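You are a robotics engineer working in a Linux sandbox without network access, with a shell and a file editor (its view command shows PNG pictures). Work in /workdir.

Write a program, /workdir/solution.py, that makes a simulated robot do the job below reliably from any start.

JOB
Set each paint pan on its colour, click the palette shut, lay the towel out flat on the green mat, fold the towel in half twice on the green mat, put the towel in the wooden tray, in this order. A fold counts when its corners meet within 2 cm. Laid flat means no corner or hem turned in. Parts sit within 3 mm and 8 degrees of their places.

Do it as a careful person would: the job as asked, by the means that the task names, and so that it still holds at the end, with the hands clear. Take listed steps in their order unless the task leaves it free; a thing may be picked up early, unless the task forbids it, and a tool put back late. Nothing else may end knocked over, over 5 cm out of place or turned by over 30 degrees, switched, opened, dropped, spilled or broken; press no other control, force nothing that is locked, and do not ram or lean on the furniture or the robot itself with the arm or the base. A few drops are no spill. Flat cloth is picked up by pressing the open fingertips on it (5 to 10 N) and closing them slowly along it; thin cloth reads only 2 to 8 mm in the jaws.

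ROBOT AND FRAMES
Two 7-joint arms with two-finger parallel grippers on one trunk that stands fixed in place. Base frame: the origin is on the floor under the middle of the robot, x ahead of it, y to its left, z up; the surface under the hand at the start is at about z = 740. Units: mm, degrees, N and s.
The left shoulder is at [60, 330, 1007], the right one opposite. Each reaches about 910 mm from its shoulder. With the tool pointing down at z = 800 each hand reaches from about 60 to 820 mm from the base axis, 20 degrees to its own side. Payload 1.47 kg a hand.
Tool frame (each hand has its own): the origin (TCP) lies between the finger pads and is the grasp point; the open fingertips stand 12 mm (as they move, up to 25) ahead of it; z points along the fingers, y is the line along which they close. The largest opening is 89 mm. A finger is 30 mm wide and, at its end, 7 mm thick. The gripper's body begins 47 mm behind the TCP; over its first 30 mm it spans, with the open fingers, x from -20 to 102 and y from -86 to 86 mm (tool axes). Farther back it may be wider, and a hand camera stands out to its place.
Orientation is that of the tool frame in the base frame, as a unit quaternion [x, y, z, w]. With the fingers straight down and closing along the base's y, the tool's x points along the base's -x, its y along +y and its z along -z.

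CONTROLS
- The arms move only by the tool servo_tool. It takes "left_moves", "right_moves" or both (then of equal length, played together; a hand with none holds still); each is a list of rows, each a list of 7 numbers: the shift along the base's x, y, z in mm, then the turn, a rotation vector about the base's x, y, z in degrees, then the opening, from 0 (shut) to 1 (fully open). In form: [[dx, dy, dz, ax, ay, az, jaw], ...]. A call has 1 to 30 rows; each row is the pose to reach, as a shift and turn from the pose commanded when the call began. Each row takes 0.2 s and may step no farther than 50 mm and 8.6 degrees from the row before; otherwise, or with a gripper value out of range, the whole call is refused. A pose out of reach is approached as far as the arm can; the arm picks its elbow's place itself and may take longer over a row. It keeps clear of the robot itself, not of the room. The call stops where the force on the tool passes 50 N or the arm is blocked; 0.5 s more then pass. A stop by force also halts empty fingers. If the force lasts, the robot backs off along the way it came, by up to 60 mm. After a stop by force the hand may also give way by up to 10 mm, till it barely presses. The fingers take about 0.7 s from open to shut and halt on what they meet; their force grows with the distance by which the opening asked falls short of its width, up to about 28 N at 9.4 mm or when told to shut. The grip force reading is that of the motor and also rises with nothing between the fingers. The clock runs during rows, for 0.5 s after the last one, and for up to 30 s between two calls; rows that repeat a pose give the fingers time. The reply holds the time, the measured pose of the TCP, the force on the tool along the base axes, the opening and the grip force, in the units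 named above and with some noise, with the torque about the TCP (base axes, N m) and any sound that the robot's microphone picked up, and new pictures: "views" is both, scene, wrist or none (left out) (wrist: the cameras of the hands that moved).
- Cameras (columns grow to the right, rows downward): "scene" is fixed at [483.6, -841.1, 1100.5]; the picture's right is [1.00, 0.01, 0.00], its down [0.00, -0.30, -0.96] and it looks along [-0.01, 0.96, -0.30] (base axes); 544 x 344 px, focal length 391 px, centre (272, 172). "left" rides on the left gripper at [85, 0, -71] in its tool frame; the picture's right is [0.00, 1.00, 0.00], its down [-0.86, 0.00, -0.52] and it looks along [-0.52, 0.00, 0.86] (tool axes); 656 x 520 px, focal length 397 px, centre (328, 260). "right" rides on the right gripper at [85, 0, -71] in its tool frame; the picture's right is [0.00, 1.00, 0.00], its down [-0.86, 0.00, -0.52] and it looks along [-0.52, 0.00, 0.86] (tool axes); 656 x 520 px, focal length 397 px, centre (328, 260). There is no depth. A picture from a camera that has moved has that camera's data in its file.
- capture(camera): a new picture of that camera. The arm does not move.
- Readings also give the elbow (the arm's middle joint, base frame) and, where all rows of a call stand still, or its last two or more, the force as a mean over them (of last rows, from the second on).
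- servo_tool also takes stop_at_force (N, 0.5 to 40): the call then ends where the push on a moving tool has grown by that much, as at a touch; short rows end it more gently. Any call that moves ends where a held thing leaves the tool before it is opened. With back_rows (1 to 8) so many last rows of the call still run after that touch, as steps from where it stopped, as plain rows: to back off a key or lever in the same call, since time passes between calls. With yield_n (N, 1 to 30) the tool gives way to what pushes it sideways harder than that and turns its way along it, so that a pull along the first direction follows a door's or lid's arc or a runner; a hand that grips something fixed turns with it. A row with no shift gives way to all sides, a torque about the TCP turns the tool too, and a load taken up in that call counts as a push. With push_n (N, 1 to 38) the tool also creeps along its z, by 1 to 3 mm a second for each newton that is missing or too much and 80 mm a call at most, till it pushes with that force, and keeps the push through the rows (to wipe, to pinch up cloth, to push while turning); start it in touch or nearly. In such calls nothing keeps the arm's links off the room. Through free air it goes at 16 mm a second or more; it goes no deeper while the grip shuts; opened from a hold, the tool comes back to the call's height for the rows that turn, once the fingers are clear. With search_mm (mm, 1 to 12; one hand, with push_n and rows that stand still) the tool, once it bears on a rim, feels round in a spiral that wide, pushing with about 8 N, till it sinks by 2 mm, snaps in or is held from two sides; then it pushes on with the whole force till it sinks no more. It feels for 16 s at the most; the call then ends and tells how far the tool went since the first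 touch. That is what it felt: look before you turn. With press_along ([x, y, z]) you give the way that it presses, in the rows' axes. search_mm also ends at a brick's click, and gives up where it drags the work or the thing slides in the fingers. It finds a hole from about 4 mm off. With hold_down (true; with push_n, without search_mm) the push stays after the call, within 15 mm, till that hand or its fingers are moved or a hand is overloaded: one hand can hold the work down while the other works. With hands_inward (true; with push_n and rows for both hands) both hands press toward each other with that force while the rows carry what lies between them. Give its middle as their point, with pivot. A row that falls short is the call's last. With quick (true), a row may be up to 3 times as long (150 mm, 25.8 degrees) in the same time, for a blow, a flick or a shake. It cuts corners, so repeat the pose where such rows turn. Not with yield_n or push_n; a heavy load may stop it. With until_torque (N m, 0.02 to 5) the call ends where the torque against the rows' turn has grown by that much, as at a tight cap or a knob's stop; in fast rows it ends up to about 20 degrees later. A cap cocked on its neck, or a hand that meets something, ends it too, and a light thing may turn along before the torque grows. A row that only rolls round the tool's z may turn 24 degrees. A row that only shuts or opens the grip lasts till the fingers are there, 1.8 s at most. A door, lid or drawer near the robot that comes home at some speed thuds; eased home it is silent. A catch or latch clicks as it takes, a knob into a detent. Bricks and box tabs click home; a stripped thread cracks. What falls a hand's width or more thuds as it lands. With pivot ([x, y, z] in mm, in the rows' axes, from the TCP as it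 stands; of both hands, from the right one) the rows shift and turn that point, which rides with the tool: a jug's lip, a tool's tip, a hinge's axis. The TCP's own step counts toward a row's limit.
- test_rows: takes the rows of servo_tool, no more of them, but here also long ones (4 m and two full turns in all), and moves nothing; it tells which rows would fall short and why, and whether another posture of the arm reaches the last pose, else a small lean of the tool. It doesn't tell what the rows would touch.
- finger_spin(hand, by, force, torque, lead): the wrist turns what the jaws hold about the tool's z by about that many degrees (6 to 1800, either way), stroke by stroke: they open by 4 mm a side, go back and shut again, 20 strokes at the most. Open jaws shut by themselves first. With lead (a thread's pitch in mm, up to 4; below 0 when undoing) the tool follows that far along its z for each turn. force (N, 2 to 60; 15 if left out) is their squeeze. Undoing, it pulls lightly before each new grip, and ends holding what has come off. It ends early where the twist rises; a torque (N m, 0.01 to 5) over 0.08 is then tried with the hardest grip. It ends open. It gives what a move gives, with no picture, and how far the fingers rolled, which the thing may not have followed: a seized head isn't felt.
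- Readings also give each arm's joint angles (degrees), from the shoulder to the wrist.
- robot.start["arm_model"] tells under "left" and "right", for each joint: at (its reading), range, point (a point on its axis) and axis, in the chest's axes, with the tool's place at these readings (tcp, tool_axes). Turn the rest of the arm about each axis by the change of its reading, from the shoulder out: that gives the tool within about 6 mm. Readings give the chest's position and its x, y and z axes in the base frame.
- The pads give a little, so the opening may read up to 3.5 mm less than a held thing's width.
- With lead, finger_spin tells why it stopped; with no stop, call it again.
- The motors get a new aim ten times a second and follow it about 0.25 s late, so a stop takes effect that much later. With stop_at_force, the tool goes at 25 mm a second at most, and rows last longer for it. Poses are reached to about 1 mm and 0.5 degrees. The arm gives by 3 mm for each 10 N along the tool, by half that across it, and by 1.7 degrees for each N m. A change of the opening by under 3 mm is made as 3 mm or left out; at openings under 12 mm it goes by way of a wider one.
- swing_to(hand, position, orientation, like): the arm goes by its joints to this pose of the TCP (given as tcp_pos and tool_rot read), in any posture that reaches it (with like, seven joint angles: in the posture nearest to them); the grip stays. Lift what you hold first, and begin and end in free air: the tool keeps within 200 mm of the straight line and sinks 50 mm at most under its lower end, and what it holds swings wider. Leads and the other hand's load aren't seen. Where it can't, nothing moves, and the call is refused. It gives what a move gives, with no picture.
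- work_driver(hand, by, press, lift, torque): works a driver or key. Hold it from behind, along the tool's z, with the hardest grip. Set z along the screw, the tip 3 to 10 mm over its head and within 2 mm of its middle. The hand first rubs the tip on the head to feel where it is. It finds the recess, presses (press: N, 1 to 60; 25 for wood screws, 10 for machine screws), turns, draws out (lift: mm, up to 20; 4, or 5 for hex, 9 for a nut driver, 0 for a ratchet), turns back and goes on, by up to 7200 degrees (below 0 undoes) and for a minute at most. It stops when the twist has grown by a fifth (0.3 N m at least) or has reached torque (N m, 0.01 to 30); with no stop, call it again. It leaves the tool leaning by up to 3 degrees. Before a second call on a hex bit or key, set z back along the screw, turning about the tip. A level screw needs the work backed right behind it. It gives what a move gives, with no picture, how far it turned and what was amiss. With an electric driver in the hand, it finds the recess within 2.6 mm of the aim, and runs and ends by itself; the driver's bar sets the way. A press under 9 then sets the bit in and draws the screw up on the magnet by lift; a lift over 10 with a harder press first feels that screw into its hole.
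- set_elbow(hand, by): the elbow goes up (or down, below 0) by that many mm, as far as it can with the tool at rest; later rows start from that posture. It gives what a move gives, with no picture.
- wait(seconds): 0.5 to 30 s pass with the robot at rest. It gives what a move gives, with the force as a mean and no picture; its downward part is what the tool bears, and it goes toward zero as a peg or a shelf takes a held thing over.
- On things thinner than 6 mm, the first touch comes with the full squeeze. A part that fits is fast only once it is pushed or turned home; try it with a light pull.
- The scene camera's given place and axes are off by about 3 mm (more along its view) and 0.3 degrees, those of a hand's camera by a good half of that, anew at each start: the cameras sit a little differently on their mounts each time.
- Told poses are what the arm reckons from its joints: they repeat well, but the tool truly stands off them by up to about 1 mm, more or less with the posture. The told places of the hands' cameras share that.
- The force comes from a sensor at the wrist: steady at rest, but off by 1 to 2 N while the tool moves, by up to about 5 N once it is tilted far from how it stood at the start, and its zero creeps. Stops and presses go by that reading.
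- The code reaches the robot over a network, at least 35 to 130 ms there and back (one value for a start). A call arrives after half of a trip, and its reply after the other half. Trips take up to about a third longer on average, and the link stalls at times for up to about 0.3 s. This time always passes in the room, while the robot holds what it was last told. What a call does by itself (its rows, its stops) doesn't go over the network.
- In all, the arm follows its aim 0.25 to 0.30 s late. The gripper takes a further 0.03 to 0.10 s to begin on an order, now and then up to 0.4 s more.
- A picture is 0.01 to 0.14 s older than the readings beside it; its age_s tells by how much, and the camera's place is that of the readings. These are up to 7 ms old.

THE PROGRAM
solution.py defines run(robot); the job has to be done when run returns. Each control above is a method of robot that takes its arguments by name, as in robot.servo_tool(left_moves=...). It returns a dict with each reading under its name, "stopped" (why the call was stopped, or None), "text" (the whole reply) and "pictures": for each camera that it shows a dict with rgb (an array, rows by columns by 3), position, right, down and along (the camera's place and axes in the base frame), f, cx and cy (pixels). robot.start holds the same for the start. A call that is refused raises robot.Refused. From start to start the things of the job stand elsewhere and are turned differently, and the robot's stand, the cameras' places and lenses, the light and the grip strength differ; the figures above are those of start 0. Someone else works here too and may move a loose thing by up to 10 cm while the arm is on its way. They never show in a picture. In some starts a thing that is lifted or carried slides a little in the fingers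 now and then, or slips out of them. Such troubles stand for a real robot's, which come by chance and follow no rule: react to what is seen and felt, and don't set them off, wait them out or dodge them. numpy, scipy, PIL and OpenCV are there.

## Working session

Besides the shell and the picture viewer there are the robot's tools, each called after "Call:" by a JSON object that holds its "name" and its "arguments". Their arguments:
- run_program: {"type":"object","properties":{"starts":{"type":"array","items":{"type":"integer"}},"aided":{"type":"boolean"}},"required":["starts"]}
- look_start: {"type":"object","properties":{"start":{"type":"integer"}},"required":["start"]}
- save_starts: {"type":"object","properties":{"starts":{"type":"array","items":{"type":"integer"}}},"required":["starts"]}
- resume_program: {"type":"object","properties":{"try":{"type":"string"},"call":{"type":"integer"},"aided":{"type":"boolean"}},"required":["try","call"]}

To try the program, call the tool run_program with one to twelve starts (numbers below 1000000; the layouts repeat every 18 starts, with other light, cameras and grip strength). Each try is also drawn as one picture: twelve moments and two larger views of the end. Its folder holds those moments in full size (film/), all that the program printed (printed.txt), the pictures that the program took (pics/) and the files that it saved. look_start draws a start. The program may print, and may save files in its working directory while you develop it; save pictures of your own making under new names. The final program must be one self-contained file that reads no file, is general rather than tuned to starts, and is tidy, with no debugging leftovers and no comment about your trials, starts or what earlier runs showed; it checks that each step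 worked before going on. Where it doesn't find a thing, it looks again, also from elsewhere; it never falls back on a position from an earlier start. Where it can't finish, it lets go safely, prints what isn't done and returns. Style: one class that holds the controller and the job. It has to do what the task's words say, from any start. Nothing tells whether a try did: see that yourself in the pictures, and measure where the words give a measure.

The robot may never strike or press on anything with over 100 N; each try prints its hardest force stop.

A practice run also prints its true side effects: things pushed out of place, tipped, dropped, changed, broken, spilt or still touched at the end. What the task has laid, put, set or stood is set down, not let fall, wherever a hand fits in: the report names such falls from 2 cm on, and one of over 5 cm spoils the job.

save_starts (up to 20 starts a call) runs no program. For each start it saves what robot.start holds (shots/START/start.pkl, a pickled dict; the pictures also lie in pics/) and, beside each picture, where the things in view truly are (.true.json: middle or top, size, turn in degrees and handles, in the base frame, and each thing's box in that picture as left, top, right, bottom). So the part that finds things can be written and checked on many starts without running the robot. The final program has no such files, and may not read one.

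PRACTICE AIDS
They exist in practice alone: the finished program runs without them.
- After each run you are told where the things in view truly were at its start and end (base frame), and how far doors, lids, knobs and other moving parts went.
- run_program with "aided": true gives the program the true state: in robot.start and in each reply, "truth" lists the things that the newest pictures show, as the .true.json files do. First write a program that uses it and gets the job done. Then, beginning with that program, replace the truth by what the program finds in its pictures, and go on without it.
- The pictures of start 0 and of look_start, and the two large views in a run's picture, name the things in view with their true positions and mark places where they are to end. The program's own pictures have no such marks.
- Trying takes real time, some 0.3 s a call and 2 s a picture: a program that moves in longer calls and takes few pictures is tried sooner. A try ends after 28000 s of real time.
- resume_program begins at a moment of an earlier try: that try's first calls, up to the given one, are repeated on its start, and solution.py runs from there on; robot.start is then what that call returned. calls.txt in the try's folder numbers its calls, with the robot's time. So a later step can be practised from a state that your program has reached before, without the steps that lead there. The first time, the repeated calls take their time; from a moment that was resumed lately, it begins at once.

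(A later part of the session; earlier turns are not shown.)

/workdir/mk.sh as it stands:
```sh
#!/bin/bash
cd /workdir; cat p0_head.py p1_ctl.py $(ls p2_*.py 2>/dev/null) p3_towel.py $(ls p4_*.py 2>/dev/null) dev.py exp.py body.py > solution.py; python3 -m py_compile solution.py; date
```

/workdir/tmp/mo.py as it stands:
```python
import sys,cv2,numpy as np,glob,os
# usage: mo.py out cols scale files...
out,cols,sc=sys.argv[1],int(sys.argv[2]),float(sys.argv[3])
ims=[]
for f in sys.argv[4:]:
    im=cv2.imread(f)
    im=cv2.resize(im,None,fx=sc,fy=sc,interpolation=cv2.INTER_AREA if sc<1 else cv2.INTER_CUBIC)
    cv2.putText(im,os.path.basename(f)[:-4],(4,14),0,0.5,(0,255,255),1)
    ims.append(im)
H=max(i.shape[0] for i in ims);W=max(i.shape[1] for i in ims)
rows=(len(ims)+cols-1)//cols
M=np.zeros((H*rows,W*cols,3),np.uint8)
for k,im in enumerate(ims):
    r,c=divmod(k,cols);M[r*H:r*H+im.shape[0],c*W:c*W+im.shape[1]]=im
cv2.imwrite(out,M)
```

```bash
cd /workdir && cat p4_fold.py dev.py body.py
```

```text
    # ------------------------------------------------------------------ folding the towel and putting it away

    def fold_lengthwise(self, quad, start):
        """Lift the towel by the middles of its short hems and lay it down doubled, with the right hand at start."""
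        ends = {'right': quad[:2].mean(0), 'left': quad[2:].mean(0)}
        yaw = heading(ends['left'] - ends['right'])
        for span in (46, 54, 60):
            if self.pinch({hand: (ends[hand] - SIDE[hand] * 16 * way(yaw), yaw) for hand in HANDS
                           if not self.has_cloth(hand)}, span, self.cloth_z):
                break
        else:
            raise Mishap('the hems cannot be pinched up')
        half, across = dist(*ends.values()) / 2 - 14.5, way(SLANT + 90)
        middle = start + half * way(SLANT)

        def both(middle, yaw, height, lean):
            return {hand: self.pose(hand, middle + SIDE[hand] * half * way(yaw), self.cloth_z + height, yaw,
                                    lean=lean * way(yaw + 90), give=way(yaw + 90)) for hand in HANDS}

        for poses, step in (
                ([both(quad.mean(0), yaw, 155, 0)] * 2 + [both(middle + 165 * across, SLANT, 155, 25)] * 3, 30),
                ([both(middle + 130 * across, SLANT, 120, 25), both(middle + 35 * across, SLANT, 30, 30),
                  both(middle, SLANT, 9, 30)], 22)):
            self.carry({hand: [pose[hand] for pose in poses] for hand in HANDS}, step=step)
        self.let_go(['left'], 22)
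        self.pat(middle + half * way(SLANT) + 122 * across, 2.5)

    def hand_over(self, start):
        """Raise the strip's end by its crease, so that the left hand can take the doubled hem by its faces."""
        crease = vec(*(start + 22 * way(SLANT)), self.cloth_z + 100)
        inward, down = hem_axes(20, 45)
        hem = crease - 16 * inward + 78 * down
        raised = aimed(crease, down, inward, 0, SLANT)
        inward, down = hem_axes(32, 45)

        def bite(depth, jaw, lift=0.0):
            tips = hem + (0, 0, lift) + (depth + ahead(jaw) - ahead(0)) * inward
            return aimed(tips, inward, -down, jaw, SLANT - 90)

        self.carry({'right': raised,
                    'left': [self.pose('left', start + 250 * way(SLANT + 90) + 120 * way(SLANT), 930, SLANT - 45, 50),
                             self.pose('left', start + 170 * way(SLANT + 90), 880, SLANT - 60, 50), bite(-55, 50, 15)]})
        self.move({'left': [bite(-45, 50)] * 3}, views='wrist')
        self.carry({'left': [bite(20, jaw) for jaw in (50, 50, 25, 0, 0)]}, step=25, views='wrist')
        loose = self.shifted('right', jaw=16)
        self.move({'right': [loose, loose - vec(*(35 * axes(loose)[:, 2]), 0, 0, 0, 0),
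                             self.pose('right', start + (40, -110), 930, 0, 16)]}, step=[30, 30, 48])

    def fold_across(self):
        """Turn the strip's end over like a page and lay its corners on those of the far end."""
        base, along, across = self.tips('left')[:2], way(SLANT), way(SLANT + 90)

        def page(run, side, height, tilt):
            inward, down = hem_axes(tilt, 0)
            return aimed(vec(*(base + run * along + side * across), self.cloth_z + height), inward, -down, 0, SLANT - 90)

        self.carry({'left': [page(0, 22, 70, 38), page(0, 22, 130, 60), page(15, 22, 185, 80), page(80, 22, 178, 85)]},
                   step=24, views='wrist')
        cloth, bare, xy = self.cloth_view('left', lift=3.0)
        points = xy[cloth & grown(bare, 1)] - base
        points = points[np.linalg.norm(points - 284 * along - 60 * across, axis=1) < 70]
        if not len(points):
            raise Mishap('the far end of the towel is not where it should be')
        corner = points[np.argmax(points @ (along + across))]
        run, side = corner @ along - 20, corner @ across - 49
        print('far corner', base + corner, run, side)
        self.carry({'left': [page(run - 90, side, 135, 110), page(run - 25, side, 70, 125), page(run, side, 15, 132)]},
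                   step=20, views='wrist')
        loose = self.shifted('left', jaw=13)
        self.move({'left': [loose, loose, loose + vec(*(22 * along), 12, 0, 0, 0, 0),
                            self.pose('left', base + run * along, self.cloth_z + 90, jaw=13)]}, step=[20, 20, 15, 40])
        self.pat(base + corner - 18 * along - 22 * across, 5)
        return base + corner - 100 * along - 75 * across

    def pat(self, point, thickness):
        """Press corners that stand up down with the left hand's fingertips."""
        poses = [self.pose('left', point, self.cloth_z + height, SLANT - 90, 13)
                 for height in (60, 25, thickness, thickness, 50)]
        self.move({'left': poses}, step=[48, 30, 10, 10, 25])

    def check_packet(self, middle):
        """The middle of the folded towel's last crease, and the way from there to its corners."""
        cloth, _, xy = self.survey(middle)
        points = xy[cloth]
        if len(points) < 20000:
            raise Mishap('the folded towel is not where it should be')
        yaw = SLANT + wrap(cv2.minAreaRect(points.astype(np.float32))[2] - SLANT, 90)
        run, side = points @ way(yaw), points @ way(yaw + 90)
        print('packet', yaw, np.ptp(run), np.ptp(side), len(points))
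        if not (185 < np.ptp(run) < 225 and 135 < np.ptp(side) < 175):
            raise Mishap('the folds are not even')
        middle = np.percentile(side, (2, 98)).mean()
        return run[abs(side - middle) < 15].min() * way(yaw) + middle * way(yaw + 90), yaw

    def locate_tray(self):
        """The tray's place, turned so that it points to the mat."""
        for spot in [self.mat_low + (190, -150)] + self.right_of_mat():
            rgb, seen, xy = self.whole_view(self.look_down(spot, 430), self.table + TRAY_TOP, 2.0)
            tint = chroma(cv2.blur(rgb, (3, 3))) - self.grey
            wood = opened(closed(opened(seen & (tint[..., 0] < -0.1) & (tint[..., 1] > 0.08), 1), 3), 5)
            self.show(rgb, wood, seen)
            for place in boxes(wood, xy, TRAY, 22):
                print('tray', place)
                return vec(*place[:2], 90 + wrap(place[2] - 90, 180))
        raise Unfinished('the tray was not found')

    def tow(self, crease, yaw, tray):
        """Bite the folded towel's crease and tow it, with its corners trailing, off the mat and into the tray."""
        turn, inner = self.easy_yaw('right', crease, yaw + 90) - yaw, crease + 27 * way(yaw)

        def bite(jaw, height, rub=0.0):
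            return self.pose('right', inner - jaw / 2 * way(yaw) + rub * way(yaw + 90),
                             self.cloth_z + height + 2.8 - jaw / 32, yaw + turn, jaw, lean=3.6 * way(yaw))

        def towing(xy, height, back, lean):
            return self.pose('right', xy, self.cloth_z + height, yaw + turn + wrap(back - yaw), 0, lean=lean * way(back))

        self.move({'right': [bite(44, 80), bite(44, 25), bite(44, 8)] + [bite(44, 0)] * 3,
                   'left': self.parked('left')}, step=[48] + [30] * 5)
        height = -np.clip(0.3 * (3 - self.force('right')[2]), -4, 2)
        self.carry({'right': [bite(jaw, height, 0.6 * (-1) ** k) for k, jaw in enumerate((44, 36, 28, 20, 13, 0, 0, 0))]})
        ends = [inner + 130 * way(yaw), placed(tray, (140, 0))]
        bend = dist(*ends) / 2.6
        tail = interpolate.CubicHermiteSpline((0, 1), ends, [-3 * bend * way(yaw), -3 * bend * way(tray[2])])
        self.carry({'right': [towing(tail(t) + 130 * unit(tail(t, 1)), min(60, 20 + 160 * t), heading(-tail(t, 1)),
                                     min(40, 10 + 96 * t)) for t in np.linspace(0, 1, 9)]}, step=36, views='wrist')
        self.carry({'right': [towing(placed(tray, (run, 0)), height, tray[2], lean)
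                              for run, height, lean in ((-28, 50, 40), (-78, 22, 35), (-78, 15, 35))]}, step=24)
        loose, back = self.shifted('right', jaw=16), -way(tray[2])
        self.move({'right': [loose, loose, loose + vec(*(18 * back), 22, 0, 0, 0, 0),
                             loose + vec(*(45 * back), 90, 0, 0, 0, 0)]}, step=[20, 20, 15, 40])

    def check_tray(self, tray):
        self.move({'right': self.pose('right', placed(tray, (0, -130)), self.table + 280, tray[2], 30)})
        self.untwist('right')
        cloth, xy = self.towel_view(tray[:2] + (60, 0))
        points = placed(vec(0, 0, -tray[2]), xy[cloth] - tray[:2])
        print('in tray', len(points) * 4, points.min(0), points.max(0))
        if len(points) < 6000 or (abs(points) > np.divide(TRAY, 2) + 3).any():
            raise Mishap('the towel does not lie folded in the tray')

    def fold_towel(self, quad):
        start = vec(420, np.clip(self.mat_low[1] + 125, 60, 140))
        self.fold_lengthwise(quad, start)
        self.hand_over(start)
        return self.check_packet(self.fold_across())

    def stow_towel(self, crease, yaw):
        tray = self.locate_tray()
        self.tow(crease, yaw, tray)
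        self.check_tray(tray)

    def tidy_towel(self):
        """Lay the towel out, fold it and put it away; after a mishap, begin again from wherever it lies."""
        spots = [self.mat_low + (450, -100), vec(450, self.line + 130), self.mat_low + (190, -100)]
        for _ in range(6):
            try:
                self.take_towel(spots + self.right_of_mat())
                quad = self.lay_out()
                note('FLAT', self)
                packet = self.fold_towel(quad)
                note('FOLDED', self)
                return self.stow_towel(*packet)
            except Mishap as mishap:
                note(f'MISHAP {mishap}', self)
                self.set_down()
                spots = [vec(450, self.line + 130), self.mat_low + (190, -100), self.mat_low + (450, -100)]
        raise Unfinished('the towel does not lie folded in the tray')

import time, pickle, builtins
LOG = open('log.txt', 'w') if __import__('os').getcwd().count('runs') else None
def print(*a, **k): builtins.print(*a, **k, file=LOG, flush=True)
def show(self, rgb, mask, seen=None):
    im = np.clip(rgb[:, :, ::-1], 0, 255).astype(np.uint8).copy()
    if seen is not None: im[~seen] //= 2
    cs, _ = cv2.findContours(mask.astype(np.uint8), cv2.RETR_LIST, cv2.CHAIN_APPROX_NONE)
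    cv2.drawContours(im, cs, -1, (0, 0, 255), 1)
    self.shown = getattr(self, 'shown', 0) + 1
    cv2.imwrite(f'v{self.shown:02d}_{self.ncall}.png', im[::-1, ::-1])
def truth(r):
    for t in r.get('truth', []):
        if t['name'] == 'towel':
            T = np.array(t['own_corners'])
            print('    TOWEL', T.astype(int).tolist(), t['lies_open'], t['top_z'], [round(dist(T[a], T[b])) for a, b in ((0, 3), (1, 2), (0, 1), (2, 3), (0, 2), (1, 3))])
            return np.array(t['own_corners'])
def call(self, name, **kw):
    t = time.time(); c0 = self.state['clock']
    self.state = r = getattr(self.robot, name)(**kw)
    self.ncall += 1
    self.heard += ' '.join(line for line in self.state['text'].split('\n') if line.startswith('heard'))
    notes = [l[:70] for l in r['text'].split('\n') if not l.startswith(('left_', 'right_', 'chest', 'clock', 'left joints', 'right joints'))]
    print(f"[{self.ncall} {name[:5]} t={r['clock']} +{r['clock']-c0:.1f} real {time.time()-t:.0f}]", *[f"{h[0]} {' '.join(f'{v:g}' for v in self.measured(h).round(1))} F{np.round(self.force(h),1).tolist()} g{r[h+'_finger_force']:.0f} q{[int(r[h+'_joint angles'][i]) for i in (0,1,2,6)]}".replace(', ',',') for h in HANDS if h + '_moves' in kw or kw.get('hand') == h], *notes)
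    if r.get('pictures') and not getattr(self, 'quiet', 0): self.T = truth(r)
    return r
Job.show = show; Job.call = call; Job.ncall = 0
def known_mat(j, cx, cy):
    j.mat = np.array([[-1, -1], [-1, 1], [1, 1], [1, -1]]) * 300.0 + (cx, cy)
    j.mat_low, j.mat_high = j.mat.min(0), j.mat.max(0); j.cloth_z = 742.0; j.line = max(j.mat_low[1] + 75, 20)
def gaps(j):
    T = j.T[:, :2]
    print('   GAPS', [round(dist(T[a], T[b])) for a, b in ((0, 3), (1, 2), (0, 1), (2, 3), (0, 2), (1, 3))])
def snap(j, hand, tag, target, r=110, flip=False):
    pic = j.picture(hand)
    u, v = project(pic, target).astype(int)
    im = cv2.copyMakeBorder(pic['rgb'][:, :, ::-1].copy(), 300, 300, 300, 300, 0)
    im = im[v + 300 - r:v + 300 + r, u + 300 - int(1.3 * r):u + 300 + int(1.3 * r)]
    cv2.imwrite(f's_{tag}.png', im[::-1, ::-1] if flip else im)
def rep(j, tag, u, n):
    print('   UN', tag, (j.T[:, :2] @ u).round().astype(int).tolist(), (j.T[:, :2] @ n).round().astype(int).tolist(), j.T[:, 2].astype(int).tolist())
def halves(j, q):
    order = np.argsort(q @ way(45))
    return q[order[:2]].mean(0), q[order[2:]].mean(0)
def gaps3(j):
    T = j.T
    print('   GAPS3', [round(dist(T[a], T[b])) for a, b in ((0, 3), (1, 2), (0, 1), (2, 3), (0, 2), (1, 3))])

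def parts(j):
    for t in j.state.get('truth', []):
        if t['name'] in ('paint pan', 'palette lid', 'pocket palette'): print('   TRUE', t['name'], t['centre'], t['yaw'], t['tilt'], t['foot_top_z'])

def grey(j):
    pic = j.look_down(j.right_of_mat()[0], 430)
    tints = chroma(pic['rgb'][pic['clear']])
    j.grey = np.median(tints[(abs(tints) < 0.2).all(1)], axis=0); print('grey', j.grey)

def note(text, j):
    T = getattr(j, 'T', None)
    g = [round(dist(T[a], T[b])) for a, b in ((0, 3), (1, 2), (0, 1), (2, 3), (0, 2), (1, 3))] if T is not None else ''
    builtins.print(j.ncall, text, g); print('NOTE', j.ncall, text, g)

def show_tips(self, pic, cloth, seen, found):
    im = pic['rgb'][:, :, ::-1].copy(); im[~seen] //= 2
    cs, _ = cv2.findContours(cloth.astype(np.uint8), cv2.RETR_LIST, cv2.CHAIN_APPROX_NONE); cv2.drawContours(im, cs, -1, (0, 0, 255), 1)
    for f in found:
        for p in f: cv2.circle(im, (int(p[0]), int(p[1])), 4, (0, 255, 255), 1)
    self.shown = getattr(self, 'shown', 0) + 1
    cv2.imwrite(f't{self.shown:02d}_{self.ncall}.png', im[::-1, ::-1][:330])
Job.show_tips = show_tips

def run(robot):
    j = Job(robot)
    j.find_mat(); grey(j)
    try:
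        j.take_towel([j.mat_low + (500, -90)])
        j.lay_out()
        note('FLAT', j)
    except (Unfinished, Mishap) as e:
        builtins.print('UNFINISHED', e)
```

```bash
cd /workdir && ./mk.sh
```

```text
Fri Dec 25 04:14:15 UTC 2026
```

Call:
{"name": "run_program", "arguments": {"starts": [0,1,8,17], "aided": true}}

```text
start 0: the program ran to its end; ended at 83 s after 27 calls; force stops 0; side effects: paint towel is still touched; picture: runs/061_start0/film.png
truly, at the start (base frame, mm): pocket palette middle [465.0, -110.0, 745.0], turned -90.0 degrees; paint pan middle [521.0, -86.0, 747.0], turned -2.0 degrees; paint pan middle [461.0, -230.0, 747.0], turned 122.0 degrees; paint pan middle [640.0, -126.0, 747.0], turned -105.0 degrees; paint pan middle [531.0, -196.0, 747.0], turned -78.0 degrees; paint pan middle [614.0, -45.0, 747.0], turned 100.0 degrees; paint pan middle [585.0, -139.0, 747.0], turned -96.0 degrees; paint pan middle [679.0, -187.0, 747.0], turned -143.0 degrees; palette lid middle [585.0, -259.0, 750.0], turned -178.0 degrees; towel middle [754.0, -119.0, 758.0], its own corners [[761.0, -69.0, 754.0], [821.0, -216.0, 741.0], [757.0, -147.0, 772.0], [662.0, -9.0, 741.0]], 26% lying open; green mat top [490.0, 305.0, 742.0], turned 90.0 degrees; cloth tray top [318.0, -150.0, 745.0], turned -90.0 degrees; wooden tray middle [318.0, -150.0, 752.0], turned -90.0 degrees
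truly, at the end (base frame, mm): pocket palette middle [465.0, -110.0, 745.0], turned -90.0 degrees; paint pan middle [521.0, -86.0, 747.0], turned -2.0 degrees; paint pan middle [461.0, -230.0, 747.0], turned 122.0 degrees; paint pan middle [640.0, -126.0, 747.0], turned -105.0 degrees; paint pan middle [531.0, -196.0, 747.0], turned -78.0 degrees; paint pan middle [614.0, -45.0, 747.0], turned 100.0 degrees; paint pan middle [585.0, -139.0, 747.0], turned -96.0 degrees; paint pan middle [679.0, -187.0, 747.0], turned -143.0 degrees; palette lid middle [585.0, -259.0, 750.0], turned -178.0 degrees; towel middle [490.0, 197.0, 1111.0], its own corners [[487.0, 276.0, 901.0], [521.0, 247.0, 1143.0], [529.0, 243.0, 1251.0], [418.0, 170.0, 967.0]], 11% lying open; green mat top [490.0, 305.0, 742.0], turned 90.0 degrees; cloth tray top [318.0, -150.0, 745.0], turned -90.0 degrees
11 TIP [463. 257. 853.] L 387 off 78 [137, 64, 240, 313, 206, 338]
13 TIP [504. 280. 826.] L 414 off 84 [179, 75, 216, 319, 172, 374]
17 TIP [482. 319. 857.] L 365 off -41 [125, 68, 243, 310, 213, 338]
25 TIP [528. 316. 773.] L 464 off 28 [150, 108, 248, 295, 357, 202]
UNFINISHED the towel slipped out

start 1: the program ran to its end; ended at 146 s after 53 calls; force stops 0; side effects: none; picture: runs/061_start1/film.png
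truly, at the start (base frame, mm): pocket palette middle [517.0, -116.0, 747.0], turned -96.0 degrees; paint pan middle [602.0, -154.0, 747.0], turned -149.0 degrees; paint pan middle [668.0, -65.0, 747.0], turned -131.0 degrees; paint pan middle [720.0, -211.0, 747.0], turned -93.0 degrees; paint pan middle [567.0, -265.0, 747.0], turned -78.0 degrees; paint pan middle [587.0, -88.0, 747.0], turned -101.0 degrees; paint pan middle [641.0, -228.0, 747.0], turned -9.0 degrees; paint pan middle [656.0, -133.0, 747.0], turned -54.0 degrees; palette lid middle [591.0, -335.0, 750.0], turned 2.0 degrees; towel middle [826.0, -130.0, 758.0], its own corners [[838.0, -93.0, 751.0], [905.0, -207.0, 741.0], [840.0, -149.0, 783.0], [743.0, -10.0, 743.0]], 27% lying open; green mat top [540.0, 255.0, 742.0], turned 90.0 degrees; cloth tray top [368.0, -200.0, 745.0], turned -90.0 degrees; wooden tray middle [368.0, -200.0, 752.0], turned -90.0 degrees
truly, at the end (base frame, mm): pocket palette middle [517.0, -116.0, 747.0], turned -96.0 degrees; paint pan middle [602.0, -154.0, 747.0], turned -149.0 degrees; paint pan middle [668.0, -65.0, 747.0], turned -131.0 degrees; paint pan middle [720.0, -211.0, 747.0], turned -93.0 degrees; paint pan middle [567.0, -265.0, 747.0], turned -78.0 degrees; paint pan middle [587.0, -88.0, 747.0], turned -101.0 degrees; paint pan middle [641.0, -228.0, 747.0], turned -9.0 degrees; paint pan middle [656.0, -133.0, 747.0], turned -54.0 degrees; palette lid middle [591.0, -335.0, 750.0], turned 2.0 degrees; towel middle [584.0, 196.0, 743.0], its own corners [[440.0, 6.0, 750.0], [439.0, 393.0, 743.0], [730.0, 395.0, 743.0], [732.0, -2.0, 744.0]], 98% lying open; green mat top [540.0, 255.0, 742.0], turned 90.0 degrees; cloth tray top [368.0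, -200.0, 745.0], turned -90.0 degrees; wooden tray middle [368.0, -200.0, 752.0], turned -90.0 degrees
12 TIP [531. 217. 793.] L 381 off -70 [122, 119, 240, 315, 199, 360]
14 TIP [630. 243. 771.] L 414 off 6 [146, 117, 224, 307, 177, 367]
21 TIP [506.  90. 845.] L 450 off -60 [144, 284, 355, 190, 89, 472]
23 TIP [564.  87. 851.] L 443 off -46 [138, 265, 336, 188, 83, 450]
47 HEM 345.035 [296, 247, 376, 345, 134, 474]
50 sides [380. 243. 396. 277.] 51 [239, 281, 342, 397, 452, 449]
53 sides [389. 291. 398. 296.] 5 [292, 291, 387, 397, 485, 492]
53 FLAT [292, 291, 387, 397, 485, 492]

start 8: the program ran to its end; ended at 89 s after 32 calls; force stops 0; side effects: paint towel is still touched; picture: runs/061_start8/film.png
truly, at the start (base frame, mm): pocket palette middle [465.0, -260.0, 745.0], turned -90.0 degrees; paint pan middle [522.0, -208.0, 747.0], turned -89.0 degrees; paint pan middle [529.0, -255.0, 747.0], turned 24.0 degrees; paint pan middle [636.0, -307.0, 747.0], turned -73.0 degrees; paint pan middle [706.0, -352.0, 747.0], turned 116.0 degrees; paint pan middle [577.0, -216.0, 747.0], turned 101.0 degrees; paint pan middle [600.0, -167.0, 747.0], turned -162.0 degrees; paint pan middle [585.0, -324.0, 747.0], turned -102.0 degrees; palette lid middle [568.0, -400.0, 750.0], turned 0.0 degrees; towel middle [759.0, -222.0, 757.0], its own corners [[765.0, -195.0, 741.0], [840.0, -308.0, 742.0], [755.0, -219.0, 781.0], [662.0, -131.0, 743.0]], 26% lying open; green mat top [490.0, 155.0, 742.0], turned 90.0 degrees; cloth tray top [318.0, -300.0, 745.0], turned -90.0 degrees; wooden tray middle [318.0, -300.0, 752.0], turned -90.0 degrees
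truly, at the end (base frame, mm): pocket palette middle [465.0, -260.0, 745.0], turned -90.0 degrees; paint pan middle [522.0, -208.0, 747.0], turned -89.0 degrees; paint pan middle [529.0, -255.0, 747.0], turned 24.0 degrees; paint pan middle [636.0, -307.0, 747.0], turned -73.0 degrees; paint pan middle [706.0, -352.0, 747.0], turned 116.0 degrees; paint pan middle [577.0, -216.0, 747.0], turned 101.0 degrees; paint pan middle [600.0, -167.0, 747.0], turned -162.0 degrees; paint pan middle [585.0, -324.0, 747.0], turned -102.0 degrees; palette lid middle [568.0, -400.0, 750.0], turned 0.0 degrees; towel middle [354.0, 127.0, 794.0], its own corners [[328.0, 91.0, 746.0], [362.0, 348.0, 743.0], [364.0, 203.0, 743.0], [349.0, -44.0, 947.0]], 26% lying open; green mat top [490.0, 155.0, 742.0], turned 90.0 degrees; cloth tray top [318.0, -300.0, 745.0], turned -90.0 degrees; wooden tray middle [318.0, -300.0, 752.0], turned -90.0 degrees; fabric stamp middle [242.0, 515.0, 766.0], turned -76.0 degrees
12 TIP [538. 194. 817.] L 364 off 74 [65, 92, 239, 280, 218, 296]
14 TIP [478. 175. 823.] L 353 off -70 [131, 67, 202, 296, 182, 320]
16 TIP [492. 157. 811.] L 363 off 52 [99, 76, 221, 282, 205, 304]
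22 TIP [433. 115. 848.] L 444 off -20 [82, 190, 366, 287, 211, 442]
UNFINISHED the corner at the end of the long hem is hidden

start 17: the program ran to its end; ended at 44 s after 15 calls; force stops 0; side effects: paint towel is still touched; picture: runs/061_start17/film.png
truly, at the start (base frame, mm): pocket palette middle [465.0, -10.0, 745.0], turned -90.0 degrees; paint pan middle [554.0, 90.0, 747.0], turned 70.0 degrees; paint pan middle [619.0, 84.0, 747.0], turned -86.0 degrees; paint pan middle [592.0, -210.0, 747.0], turned -66.0 degrees; paint pan middle [634.0, -33.0, 747.0], turned 32.0 degrees; paint pan middle [531.0, 22.0, 747.0], turned 47.0 degrees; paint pan middle [610.0, 27.0, 747.0], turned -96.0 degrees; paint pan middle [581.0, -72.0, 747.0], turned -79.0 degrees; palette lid middle [562.0, -146.0, 750.0], turned 2.0 degrees; towel middle [758.0, 4.0, 759.0], its own corners [[744.0, 9.0, 741.0], [821.0, -92.0, 742.0], [775.0, -38.0, 787.0], [681.0, 112.0, 743.0]], 26% lying open; green mat top [490.0, 405.0, 742.0], turned 90.0 degrees; cloth tray top [318.0, -50.0, 745.0], turned -90.0 degrees; wooden tray middle [318.0, -50.0, 752.0], turned -90.0 degrees
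truly, at the end (base frame, mm): pocket palette middle [465.0, -10.0, 745.0], turned -90.0 degrees; paint pan middle [554.0, 90.0, 747.0], turned 70.0 degrees; paint pan middle [619.0, 84.0, 747.0], turned -85.0 degrees; paint pan middle [592.0, -210.0, 747.0], turned -66.0 degrees; paint pan middle [634.0, -33.0, 747.0], turned 32.0 degrees; paint pan middle [531.0, 22.0, 747.0], turned 47.0 degrees; paint pan middle [610.0, 27.0, 747.0], turned -96.0 degrees; paint pan middle [581.0, -72.0, 747.0], turned -79.0 degrees; palette lid middle [562.0, -146.0, 750.0], turned 2.0 degrees; towel middle [517.0, 343.0, 1059.0], its own corners [[495.0, 355.0, 1024.0], [546.0, 299.0, 845.0], [546.0, 308.0, 920.0], [503.0, 342.0, 1208.0]], 14% lying open; green mat top [490.0, 405.0, 742.0], turned 90.0 degrees; cloth tray top [318.0, -50.0, 745.0], turned -90.0 degrees
11 TIP [489. 358. 828.] L 409 off -62 [181, 71, 200, 298, 132, 369]
13 TIP [510. 342. 826.] L 411 off -4 [185, 80, 190, 293, 127, 367]
UNFINISHED the towel slipped out
```

```bash
cd /workdir; cat tmp/lg.sh; for s in 0 17; do echo "== $s"; cat runs/061_start$s/log.txt | cut -c1-330 | tail -n 32; ls runs/061_start$s; done
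```

```text
#!/bin/bash
# lg.sh run_start : log without call lines (keeps notes)
grep -v '^\[[0-9]* ' /workdir/runs/$1/log.txt | sed 's/array//g; s/np.float64//g; s/\(\.[0-9][0-9]\)[0-9]*/\1/g; s/, /,/g' | cut -c1-${2:-150}
grep '^\[[0-9]* ' /workdir/runs/$1/log.txt | grep -i 'out of reach\|stopped\|block' | sed 's/F\[[^]]*\]//g' | cut -c1-260
== 0
    TOWEL [[534, 260, 1038], [508, 278, 826], [478, 230, 879], [451, 271, 1195]] 0.13 1236.0 [178, 78, 214, 320, 171, 373]
[13 servo t=44.8 +1.2 real 5] l 425.9 378.5 941.8 129.9 17.2 -20.8 88.8 F[-0.1,0.0,-0.6] g0 q[-17,-24,-1,89]
    TOWEL [[537, 261, 1038], [507, 277, 825], [476, 236, 879], [451, 271, 1195]] 0.14 1235.0 [179, 75, 216, 319, 172, 374]
stereo [[([504.0, 280.0, 826.0], 0.1), ([492.0, 269.0, 848.0], 0.1), ([604.0, 298.0, 823.0], 0.3)]]
NOTE 13 TIP [504. 280. 826.] L 414 off 84 [179, 75, 216, 319, 172, 374]
[14 servo t=48.3 +3.5 real 14] l 364 326.6 942.2 129.9 17.4 -20.8 88.8 F[-0.3,-0.0,-0.7] g0 q[-17,-43,2,96] r 492.4 238.3 1237.1 70.1 30.3 40.1 3.2 F[0.0,0.1,0.2] g7 q[48,15,4,-16]
    TOWEL [[518, 280, 1068], [527, 201, 837], [479, 244, 862], [475, 224, 1171]] 0.12 1238.0 [125, 69, 244, 310, 213, 339]
[15 servo t=49.4 +1.1 real 5] l 426.4 378.7 942 129.9 17.2 -20.8 88.8 F[0.0,0.5,-0.8] g0 q[-18,-24,-1,89]
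    TOWEL [[519, 277, 1068], [529, 198, 838], [479, 238, 863], [475, 224, 1172]] 0.11 1238.0 [125, 69, 243, 309, 212, 339]
stereo []
[16 servo t=50.8 +1.4 real 7] l 425.3 377.9 941.4 130 17.4 -20.7 88.8 F[-0.1,0.2,-0.9] g0 q[-18,-24,-1,89] r 492.5 238.3 1211.8 70.3 30.2 39.6 3.2 F[0.0,0.2,-0.2] g7 q[48,15,4,-16]
    TOWEL [[520, 276, 1042], [527, 196, 813], [479, 239, 837], [475, 224, 1146]] 0.12 1213.0 [125, 69, 243, 309, 212, 338]
[17 servo t=52.9 +2.1 real 8] l 365.5 327 942.7 130 17.4 -20.7 88.8 F[-0.1,-0.1,-0.8] g0 q[-17,-43,2,96]
    TOWEL [[519, 277, 1043], [529, 197, 814], [481, 240, 837], [475, 224, 1147]] 0.12 1213.0 [125, 68, 243, 310, 213, 338]
stereo [[([482.0, 319.0, 857.0], 0.6), ([476.0, 216.0, 838.0], 1.2), ([513.0, 316.0, 864.0], 0.7)]]
NOTE 17 TIP [482. 319. 857.] L 365 off -41 [125, 68, 243, 310, 213, 338]
[18 servo t=56.4 +3.5 real 13] l 482.7 318.4 881.6 89.8 -0.2 -84.8 79.6 F[-0.3,0.5,-2.3] g0 q[-20,34,-11,25] r 492 238.2 1222.9 70.3 30.2 39.6 3.2 F[0.0,0.0,-0.2] g7 q[48,15,5,-16]
[19 servo t=58.6 +2.2 real 8] l 482.5 319.2 881.5 89.8 -0.2 -84.8 10.8 F[-0.3,0.5,-2.4] g26 q[-20,34,-11,25]
BITE left 10.8
[20 servo t=62.3 +3.7 real 19] l 492.8 317.2 1157.6 48.2 50.1 -1.6 10.4 F[-1.2,-0.5,-1.6] g25 q[-19,-43,18,28] r 492.7 98.1 1027.7 62.4 35.4 35.5 3.2 F[0.3,0.3,0.0] g7 q[41,2,3,-20]
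[21 servo t=65.1 +2.8 real 12] r 492.5 -10.8 1087.3 62.4 35.3 35.4 59.6 F[0.1,0.2,0.5] g0 q[46,-16,-8,-45]
[22 servo t=71.3 +6.2 real 22] l 492.9 220.9 1271.3 36.2 48.3 -11.8 10.4 F[-0.9,-0.3,-1.6] g25 q[-16,-38,19,31] r 434.5 57.4 960.4 -105.8 19.6 22.3 85.2 F[0.4,0.0,0.1] g0 q[9,-2,36,145]
[23 servo t=73.0 +1.7 real 8] l 493.3 207.7 1287.6 34.2 48.4 -13.5 10.4 F[-1.1,-0.3,-1.5] g25 q[-16,-37,20,31] r 426.4 67.3 941.6 -130.1 17.2 20.6 88.8 F[-0.1,0.2,0.1] g0 q[9,0,37,174]
    TOWEL [[502, 260, 866], [523, 246, 1113], [529, 243, 1222], [415, 175, 958]] 0.11 1295.0 [153, 109, 248, 295, 357, 202]
[24 servo t=74.5 +1.5 real 7] l 492.9 207.7 1223.2 34.3 48.1 -13.4 10.4 F[-1.0,-0.2,-1.9] g25 q[-13,-40,20,29] r 426.4 67.3 941.6 -130.1 17.2 20.6 88.8 F[-0.2,0.1,0.1] g0 q[9,0,37,174]
    TOWEL [[501, 260, 802], [522, 249, 1049], [529, 243, 1157], [417, 176, 893]] 0.11 1230.0 [150, 108, 248, 294, 357, 202]
[25 servo t=77.6 +3.1 real 9] r 364.9 118.5 942.1 -130.2 17.4 20.7 88.8 F[0.1,0.1,0.2] g0 q[142,17,-86,164]
    TOWEL [[500, 261, 802], [522, 247, 1049], [529, 243, 1157], [418, 174, 892]] 0.11 1230.0 [150, 108, 248, 295, 357, 202]
stereo [[([528.0, 316.0, 773.0], 2.1), ([487.0, 171.0, 867.0], 1.4), ([474.0, 260.0, 841.0], 1.6)], [([501.0, 283.0, 796.0], 2.8), ([488.0, 172.0, 867.0], 2.0), ([474.0, 260.0, 841.0], 2.4)], [([502.0, 267.0, 821.0], 41.9), ([502.0, 177.0, 874.0], 28.3), ([504.0, 280.0, 843.0], 40.7)], [([502.0, 267.0, 821.0], 41.9), ([502.0, 17
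NOTE 25 TIP [528. 316. 773.] L 464 off 28 [150, 108, 248, 295, 357, 202]
[26 servo t=81.2 +3.6 real 17] l 492.8 207.7 1317.4 34.3 48.2 -13.4 10.4 F[-1.1,-0.2,-1.9] g25 q[-16,-35,19,33] r 528.9 315.8 881.8 -89.9 0 85.2 79.6 F[0.2,-0.6,-0.3] g0 q[59,58,-23,47]
[27 servo t=82.6 +1.4 real 5] r 528.2 316.4 881.5 -90 0 85.1 0 F[0.1,-0.2,0.1] g21 q[59,58,-23,47]
calls.txt
film
film.png
log.txt
pics
printed.txt
solution.py
t02_10.png
t03_11.png
t04_12.png
t05_13.png
t06_14.png
t07_15.png
t08_16.png
t09_17.png
t10_23.png
t11_24.png
t12_25.png
v01_6.png
== 17
[1 servo t=4.8 +4.8 real 5] l 420.8 279.7 1148.2 -15.4 31.1 0.1 88.9 F[-0.2,0.2,-0.2] g0 q[11,-45,0,-2]
[2 servo t=5.9 +1.1 real 2] l 420 280.5 1162.9 -0 34.4 -0.1 88.9 F[-0.1,0.1,-0.3] g0 q[7,-47,2,10]
    TOWEL [[744, 9, 741], [821, -92, 742], [775, -38, 787], [681, 112, 743]] 0.26 799.0 [121, 84, 127, 182, 73, 247]
[3 servo t=9.3 +3.4 real 4] l 420.2 662.6 1051.8 -0.3 -0.1 0.1 88.9 F[0.1,0.1,0.0] g0 q[0,2,-43,-44]
[4 servo t=14.2 +4.9 real 4] r 517.1 -10.8 1062.7 15.9 28.4 0.3 88.9 F[-0.1,0.1,0.0] g0 q[27,-1,13,36]
[5 servo t=15.3 +1.1 real 3] r 522.5 -1.6 1065.8 0.4 30.9 0.3 88.9 F[0.0,0.1,0.3] g0 q[27,0,14,55]
    TOWEL [[744, 9, 741], [821, -92, 742], [775, -38, 787], [681, 112, 743]] 0.26 799.0 [121, 84, 127, 182, 73, 247]
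grey [ 0.01754427 -0.05218601]
[6 servo t=16.8 +1.5 real 2] r 655.8 17.8 1064 -0.2 30.7 -0.1 88.9 F[0.0,-0.1,-0.1] g0 q[25,23,11,47]
    TOWEL [[744, 9, 741], [821, -92, 742], [775, -38, 787], [681, 112, 743]] 0.26 799.0 [121, 84, 127, 182, 73, 247]
heap [733.84 113.94] 76.83749084919418 33.37773437757723
[7 servo t=18.5 +1.7 real 2] r 727.5 110.3 869.6 33.6 20.2 13.5 59.6 F[0.0,0.0,1.6] g0 q[24,62,20,8]
[8 servo t=27.1 +8.6 real 23] r 725.6 108.9 827.5 33.4 19 12.7 2 F[-0.1,0.2,-0.3] g26 q[24,65,19,8]
[9 servo t=29.7 +2.6 real 13] r 653.9 241.2 1158.1 44 37 35.4 2 F[-0.1,-0.1,0.3] g26 q[33,45,22,8]
[10 servo t=34.2 +4.5 real 18] l 364.5 426.6 941.7 130.1 17.7 -20.7 88.9 F[0.0,0.0,0.0] g0 q[-13,-34,-19,89] r 491.8 337.5 1235.7 57 29.5 45.4 2 F[-0.1,0.0,-0.1] g26 q[44,38,26,9]
    TOWEL [[491, 378, 987], [508, 303, 803], [503, 311, 873], [492, 358, 1168]] 0.14 1221.0 [182, 71, 199, 299, 133, 369]
[11 servo t=36.2 +2.0 real 6] l 425.3 478.8 942 130 17.5 -20.8 88.9 F[-0.1,0.2,-0.2] g0 q[-9,-16,-24,81]
    TOWEL [[489, 379, 988], [506, 305, 803], [498, 315, 873], [492, 358, 1168]] 0.14 1221.0 [181, 71, 200, 298, 132, 369]
stereo [[([489.0, 358.0, 828.0], 0.6), ([443.0, 366.0, 867.0], 0.5), ([478.0, 403.0, 871.0], 0.5)], [([483.0, 367.0, 835.0], 1.9), ([446.0, 361.0, 866.0], 1.7), ([477.0, 404.0, 872.0], 1.6)], [([483.0, 367.0, 835.0], 1.9), ([446.0, 361.0, 866.0], 1.7), ([477.0, 404.0, 872.0], 1.6)], [([483.0, 367.0, 835.0], 1.9), ([446.0, 361.0,
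NOTE 11 TIP [489. 358. 828.] L 409 off -62 [181, 71, 200, 298, 132, 369]
[12 servo t=39.0 +2.8 real 11] l 364.3 427.1 942.2 130 17.5 -20.8 88.9 F[-0.0,0.1,-0.1] g0 q[-12,-34,-20,89] r 491.6 337.7 1236.6 119.2 29.4 45.4 2 F[-0.1,0.0,-0.2] g26 q[40,40,34,-50]
    TOWEL [[494, 359, 991], [538, 323, 810], [546, 309, 887], [504, 345, 1175]] 0.14 1224.0 [185, 79, 190, 293, 127, 367]
[13 servo t=40.1 +1.1 real 5] l 425.4 478.8 941.9 130 17.4 -20.9 88.9 F[-0.1,-0.1,0.0] g0 q[-7,-16,-26,82]
    TOWEL [[493, 357, 991], [538, 322, 810], [551, 310, 888], [504, 344, 1175]] 0.14 1224.0 [185, 80, 190, 293, 127, 367]
stereo [[([510.0, 342.0, 826.0], 0.4), ([595.0, 175.0, 771.0], 1.0), ([554.0, 323.0, 832.0], 0.5)]]
NOTE 13 TIP [510. 342. 826.] L 411 off -4 [185, 80, 190, 293, 127, 367]
[14 servo t=42.5 +2.4 real 8] l 479.2 450.8 946.3 105.6 16.1 -57.6 82.1 F[0.2,0.2,-0.1] g0 q[-10,15,-34,39] r 490.1 335.9 1270.2 119.6 29.3 45.4 2 F[-0.1,0.1,0.1] g27 q[50,49,31,-56] right hand out of reach, approached as far as the arm can: row 6 (row 
[15 servo t=44.0 +1.5 real 5] l 510.4 341.9 881.1 105.8 23.5 -82 0 F[-0.3,0.2,-0.2] g22 q[-13,32,-22,24]
calls.txt
film
film.png
log.txt
pics
printed.txt
solution.py
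t02_10.png
t03_11.png
t04_12.png
t05_13.png
v01_6.png
```

```bash
cd /workdir && python3 tmp/mo.py tmp/m.png 3 0.7 runs/061_start0/t0[2-9]*.png runs/061_start0/t1*.png runs/061_start17/t0[2-5]*.png
```

```text
(no output)
```

View /workdir/tmp/m.png

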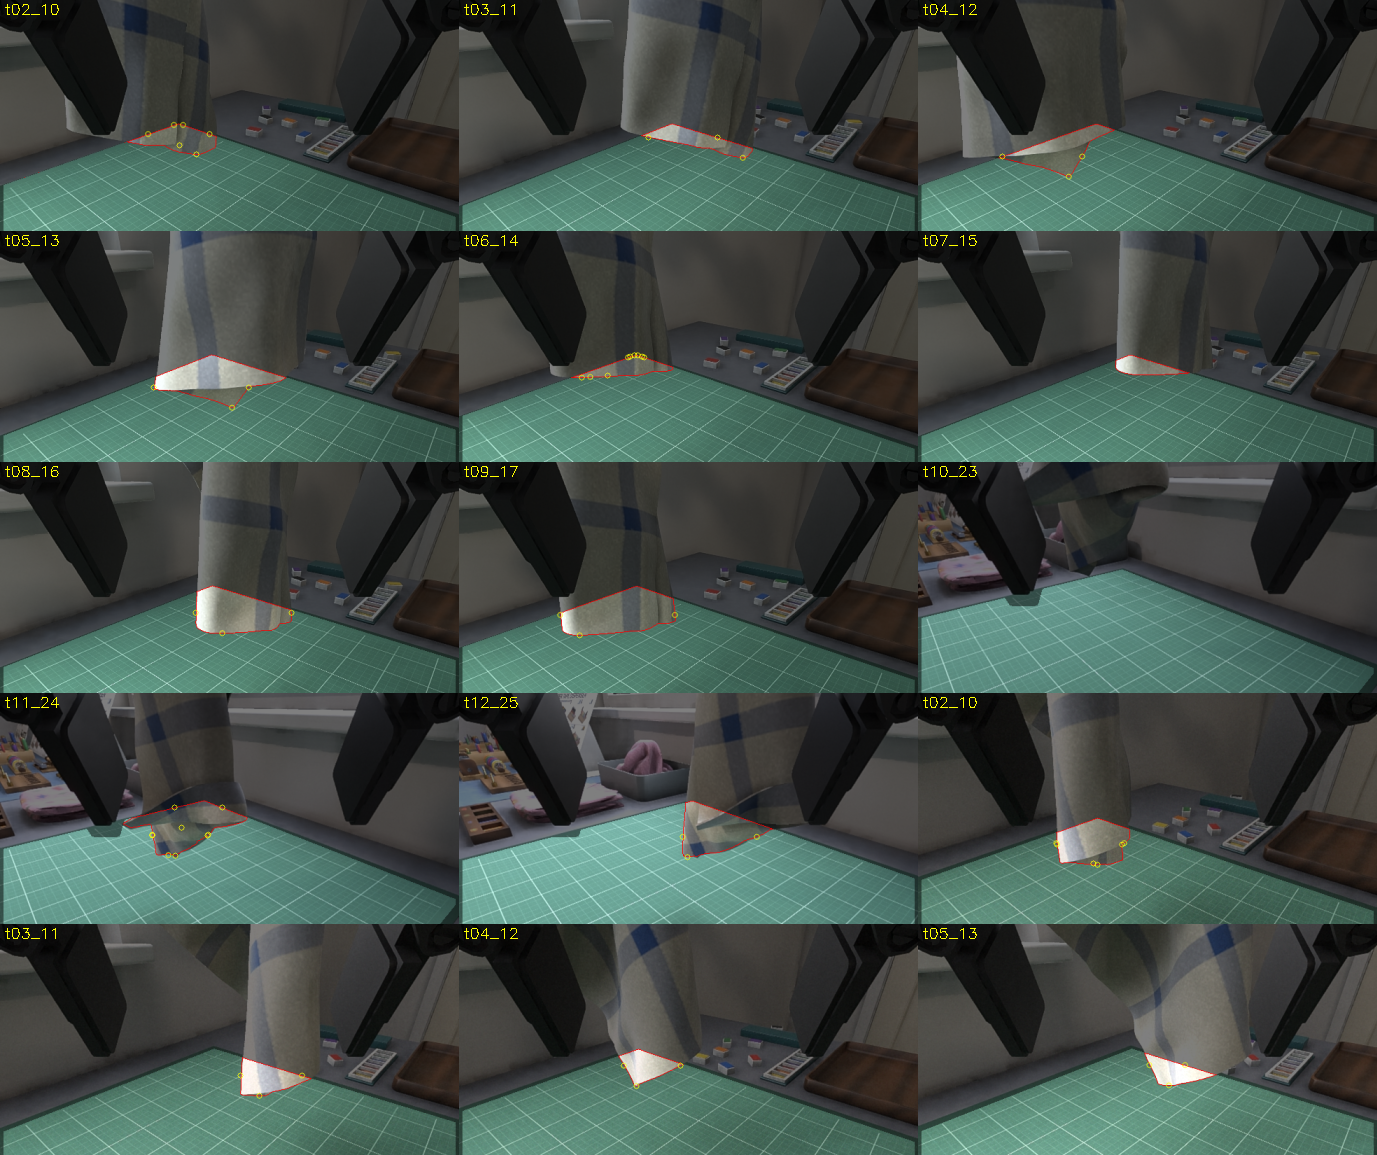

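```bash
cd /workdir && tmp/lg.sh 061_start8 200; tmp/lg.sh 061_start1 170 | grep -v stereo | tail -n 32; python3 tmp/mo.py tmp/m.png 4 0.52 runs/061_start8/t*.png runs/061_start1/t*.png
```

```text
    TOWEL [[765,-195,741],[840,-308,742],[755,-219,781],[662,-131,743]] 0.26 794.0 [121,129,136,134,48,251]
    TOWEL [[765,-195,741],[840,-308,742],[755,-219,781],[662,-131,743]] 0.26 794.0 [121,129,136,134,48,251]
grey [-0.03 -0.02]
    TOWEL [[765,-195,741],[840,-308,742],[755,-219,781],[662,-131,743]] 0.26 794.0 [121,129,136,134,48,251]
heap [ 738.66 -130.74] 69.97 16.36
    TOWEL [[489,181,1095],[545,96,878],[545,183,884],[495,175,1160]] 0.11 1257.0 [66,87,240,281,218,297]
    TOWEL [[486,183,1031],[539,96,813],[535,191,818],[493,176,1095]] 0.11 1192.0 [65,95,241,281,219,297]
    TOWEL [[487,182,1031],[538,100,812],[535,192,819],[493,176,1095]] 0.11 1192.0 [65,92,239,280,218,296]
stereo [[([538.0,194.0,817.0],0.3),([525.0,190.0,844.0],0.3),([563.0,193.0,832.0],0.3)],[([458.0,229.0,874.0],14.7),([403.0,249.0,913.0],9.3),([544.0,202.0,853.0],21.2)],[([458.0,229.0,874.0],14.7),([
NOTE 12 TIP [538. 194. 817.] L 364 off 74 [65,92,239,280,218,296]
    TOWEL [[508,138,994],[530,161,793],[466,153,822],[535,173,1110]] 0.13 1171.0 [124,71,204,297,178,317]
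    TOWEL [[533,122,991],[530,149,791],[471,151,822],[535,177,1110]] 0.14 1171.0 [131,67,202,296,182,320]
stereo [[([467.0,183.0,830.0],1.4),([471.0,145.0,832.0],1.4),([536.0,213.0,838.0],1.4)],[([478.0,175.0,823.0],4.6),([470.0,146.0,835.0],4.7),([544.0,210.0,835.0],4.7)],[([500.0,161.0,810.0],10.9),([46
NOTE 14 TIP [478. 175. 823.] L 353 off -70 [131,67,202,296,182,320]
    TOWEL [[536,143,1017],[474,124,805],[511,190,819],[505,186,1101]] 0.12 1187.0 [99,77,222,282,205,304]
    TOWEL [[535,141,1017],[474,124,805],[512,188,819],[506,185,1101]] 0.12 1187.0 [99,76,221,282,205,304]
stereo [[([489.0,159.0,812.0],0.5),([481.0,111.0,818.0],0.6),([808.0,8.0,657.0],0.4)],[([492.0,157.0,811.0],2.6),([479.0,113.0,821.0],2.8),([807.0,9.0,660.0],5.2)],[([492.0,157.0,811.0],2.6),([479.0,1
NOTE 16 TIP [492. 157. 811.] L 363 off 52 [99,76,221,282,205,304]
BITE left 2.9
    TOWEL [[464,95,919],[524,130,1279],[576,117,1097],[436,115,847]] 0.14 1300.0 [80,190,367,287,211,441]
    TOWEL [[463,93,920],[524,130,1279],[576,118,1097],[436,115,846]] 0.14 1300.0 [82,190,366,287,211,442]
stereo [[([433.0,115.0,848.0],0.6),([437.0,122.0,863.0],0.6),([421.0,118.0,870.0],0.5)]]
NOTE 22 TIP [433. 115. 848.] L 444 off -20 [82,190,366,287,211,442]
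BITE right 1.9
stretch 440 0.30
stretch 452 0.82
    TOWEL [[324,135,749],[387,442,901],[416,280,755],[369,-45,934]] 0.16 951.0 [262,220,348,374,172,488]
top side left (-0.91+0.37j) 39.47
top side right (0.08+0.17j) 15.65
    TOWEL [[328,91,746],[362,348,743],[364,203,743],[349,-43,947]] 0.26 964.0 [242,145,259,320,118,441]
top side left (-0.07-0.07j) -33.48
[]
[25 servo t=75.5 +3.3 real 16] l 436.1 298.3 1148.9 74 11.3 -5.3 2.9  g7 q[-43,-33,30,57] r 422.1 41.5 1035.1 -101.6 15.7 18.4 1.9  g23 q[174,-47,-85,9] right hand out of reach, approached as far as the arm can: row 9 (row 
[28 servo t=80.9 +1.4 real 7] l 366.6 424 942.1 89.8 -0.2 -0.1 2.9  g7 q[-50,-32,30,57] r 349.8 -24.1 949.2 -89.8 -0.2 -0 1.9  g23 q[175,-53,-90,2] right hand out of reach, approached as far as the arm can: row 4 (row 
[29 servo t=81.8 +0.9 real 5] l 390 424.5 927.3 97.5 -0.1 -0.1 2.9  g8 q[-53,-26,34,66] r 370.5 -25.8 935.8 -93.3 0.2 0.5 1.9  g23 q[175,-61,-86,7] right hand out of reach, approached as far as the arm can: row 1 (row 
    TOWEL [[542,188,945],[543,172,1300],[550,138,1018],[518,98,835]] 0.13 1302.0 [144,284,355,190,89,472]
NOTE 21 TIP [506.  90. 845.] L 450 off -60 [144,284,355,190,89,472]
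    TOWEL [[532,180,956],[537,175,1292],[563,140,1030],[565,91,851]] 0.13 1311.0 [142,266,336,186,90,450]
    TOWEL [[541,174,956],[537,175,1292],[563,143,1030],[556,86,851]] 0.13 1311.0 [138,265,336,188,83,450]
NOTE 23 TIP [564.  87. 851.] L 443 off -46 [138,265,336,188,83,450]
BITE right 1.9
stretch 440 -0.09
stretch 452 0.17
stretch 464 0.19
    TOWEL [[545,149,744],[658,457,782],[490,300,745],[659,-17,765]] 0.48 805.0 [202,233,330,360,161,474]
top side left (-0.40-0.00j) -44.89
top side right (0.01-0.30j) -21.61
    TOWEL [[543,148,743],[669,466,782],[490,300,745],[718,-3,766]] 0.52 804.0 [232,247,344,380,161,472]
top side right (-0.29-0.09j) -40.48
[(([543.,148.]),([0.98 ,0.19]),(96.42))]
    TOWEL [[421,186,743],[669,466,783],[489,301,745],[646,-6,743]] 0.58 800.0 [296,247,376,345,134,474]
corner right [420. 159.] [1.   0.09] [(([419.59,184.77]),([0.99,0.02]),(103.44))]
PINCH 46 [('right',2.5)]
stretch 290 0.04
stretch 302 0.11
stretch 314 0.08
stretch 326 0.01
stretch 338 0.22
stretch 350 1.65
NOTE 47 HEM 345.03 [296,247,376,345,134,474]
    TOWEL [[351,11,744],[330,352,743],[610,381,743],[589,-15,745]] 0.82 772.0 [239,281,342,397,452,449]
quad [[350.0,12.0],[591.0,-14.0],[615.0,381.0],[338.0,391.0]] 38.03
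NOTE 50 sides [380. 243. 396. 277.] 51 [239,281,342,397,452,449]
    TOWEL [[440,6,750],[439,393,743],[730,395,743],[732,-2,744]] 0.98 751.0 [292,291,387,397,485,492]
quad [[440.0,5.0],[731.0,-1.0],[731.0,396.0],[435.0,395.0]] 4.07
NOTE 53 sides [389. 291. 398. 296.] 5 [292,291,387,397,485,492]
NOTE 53 FLAT [292,291,387,397,485,492]
```

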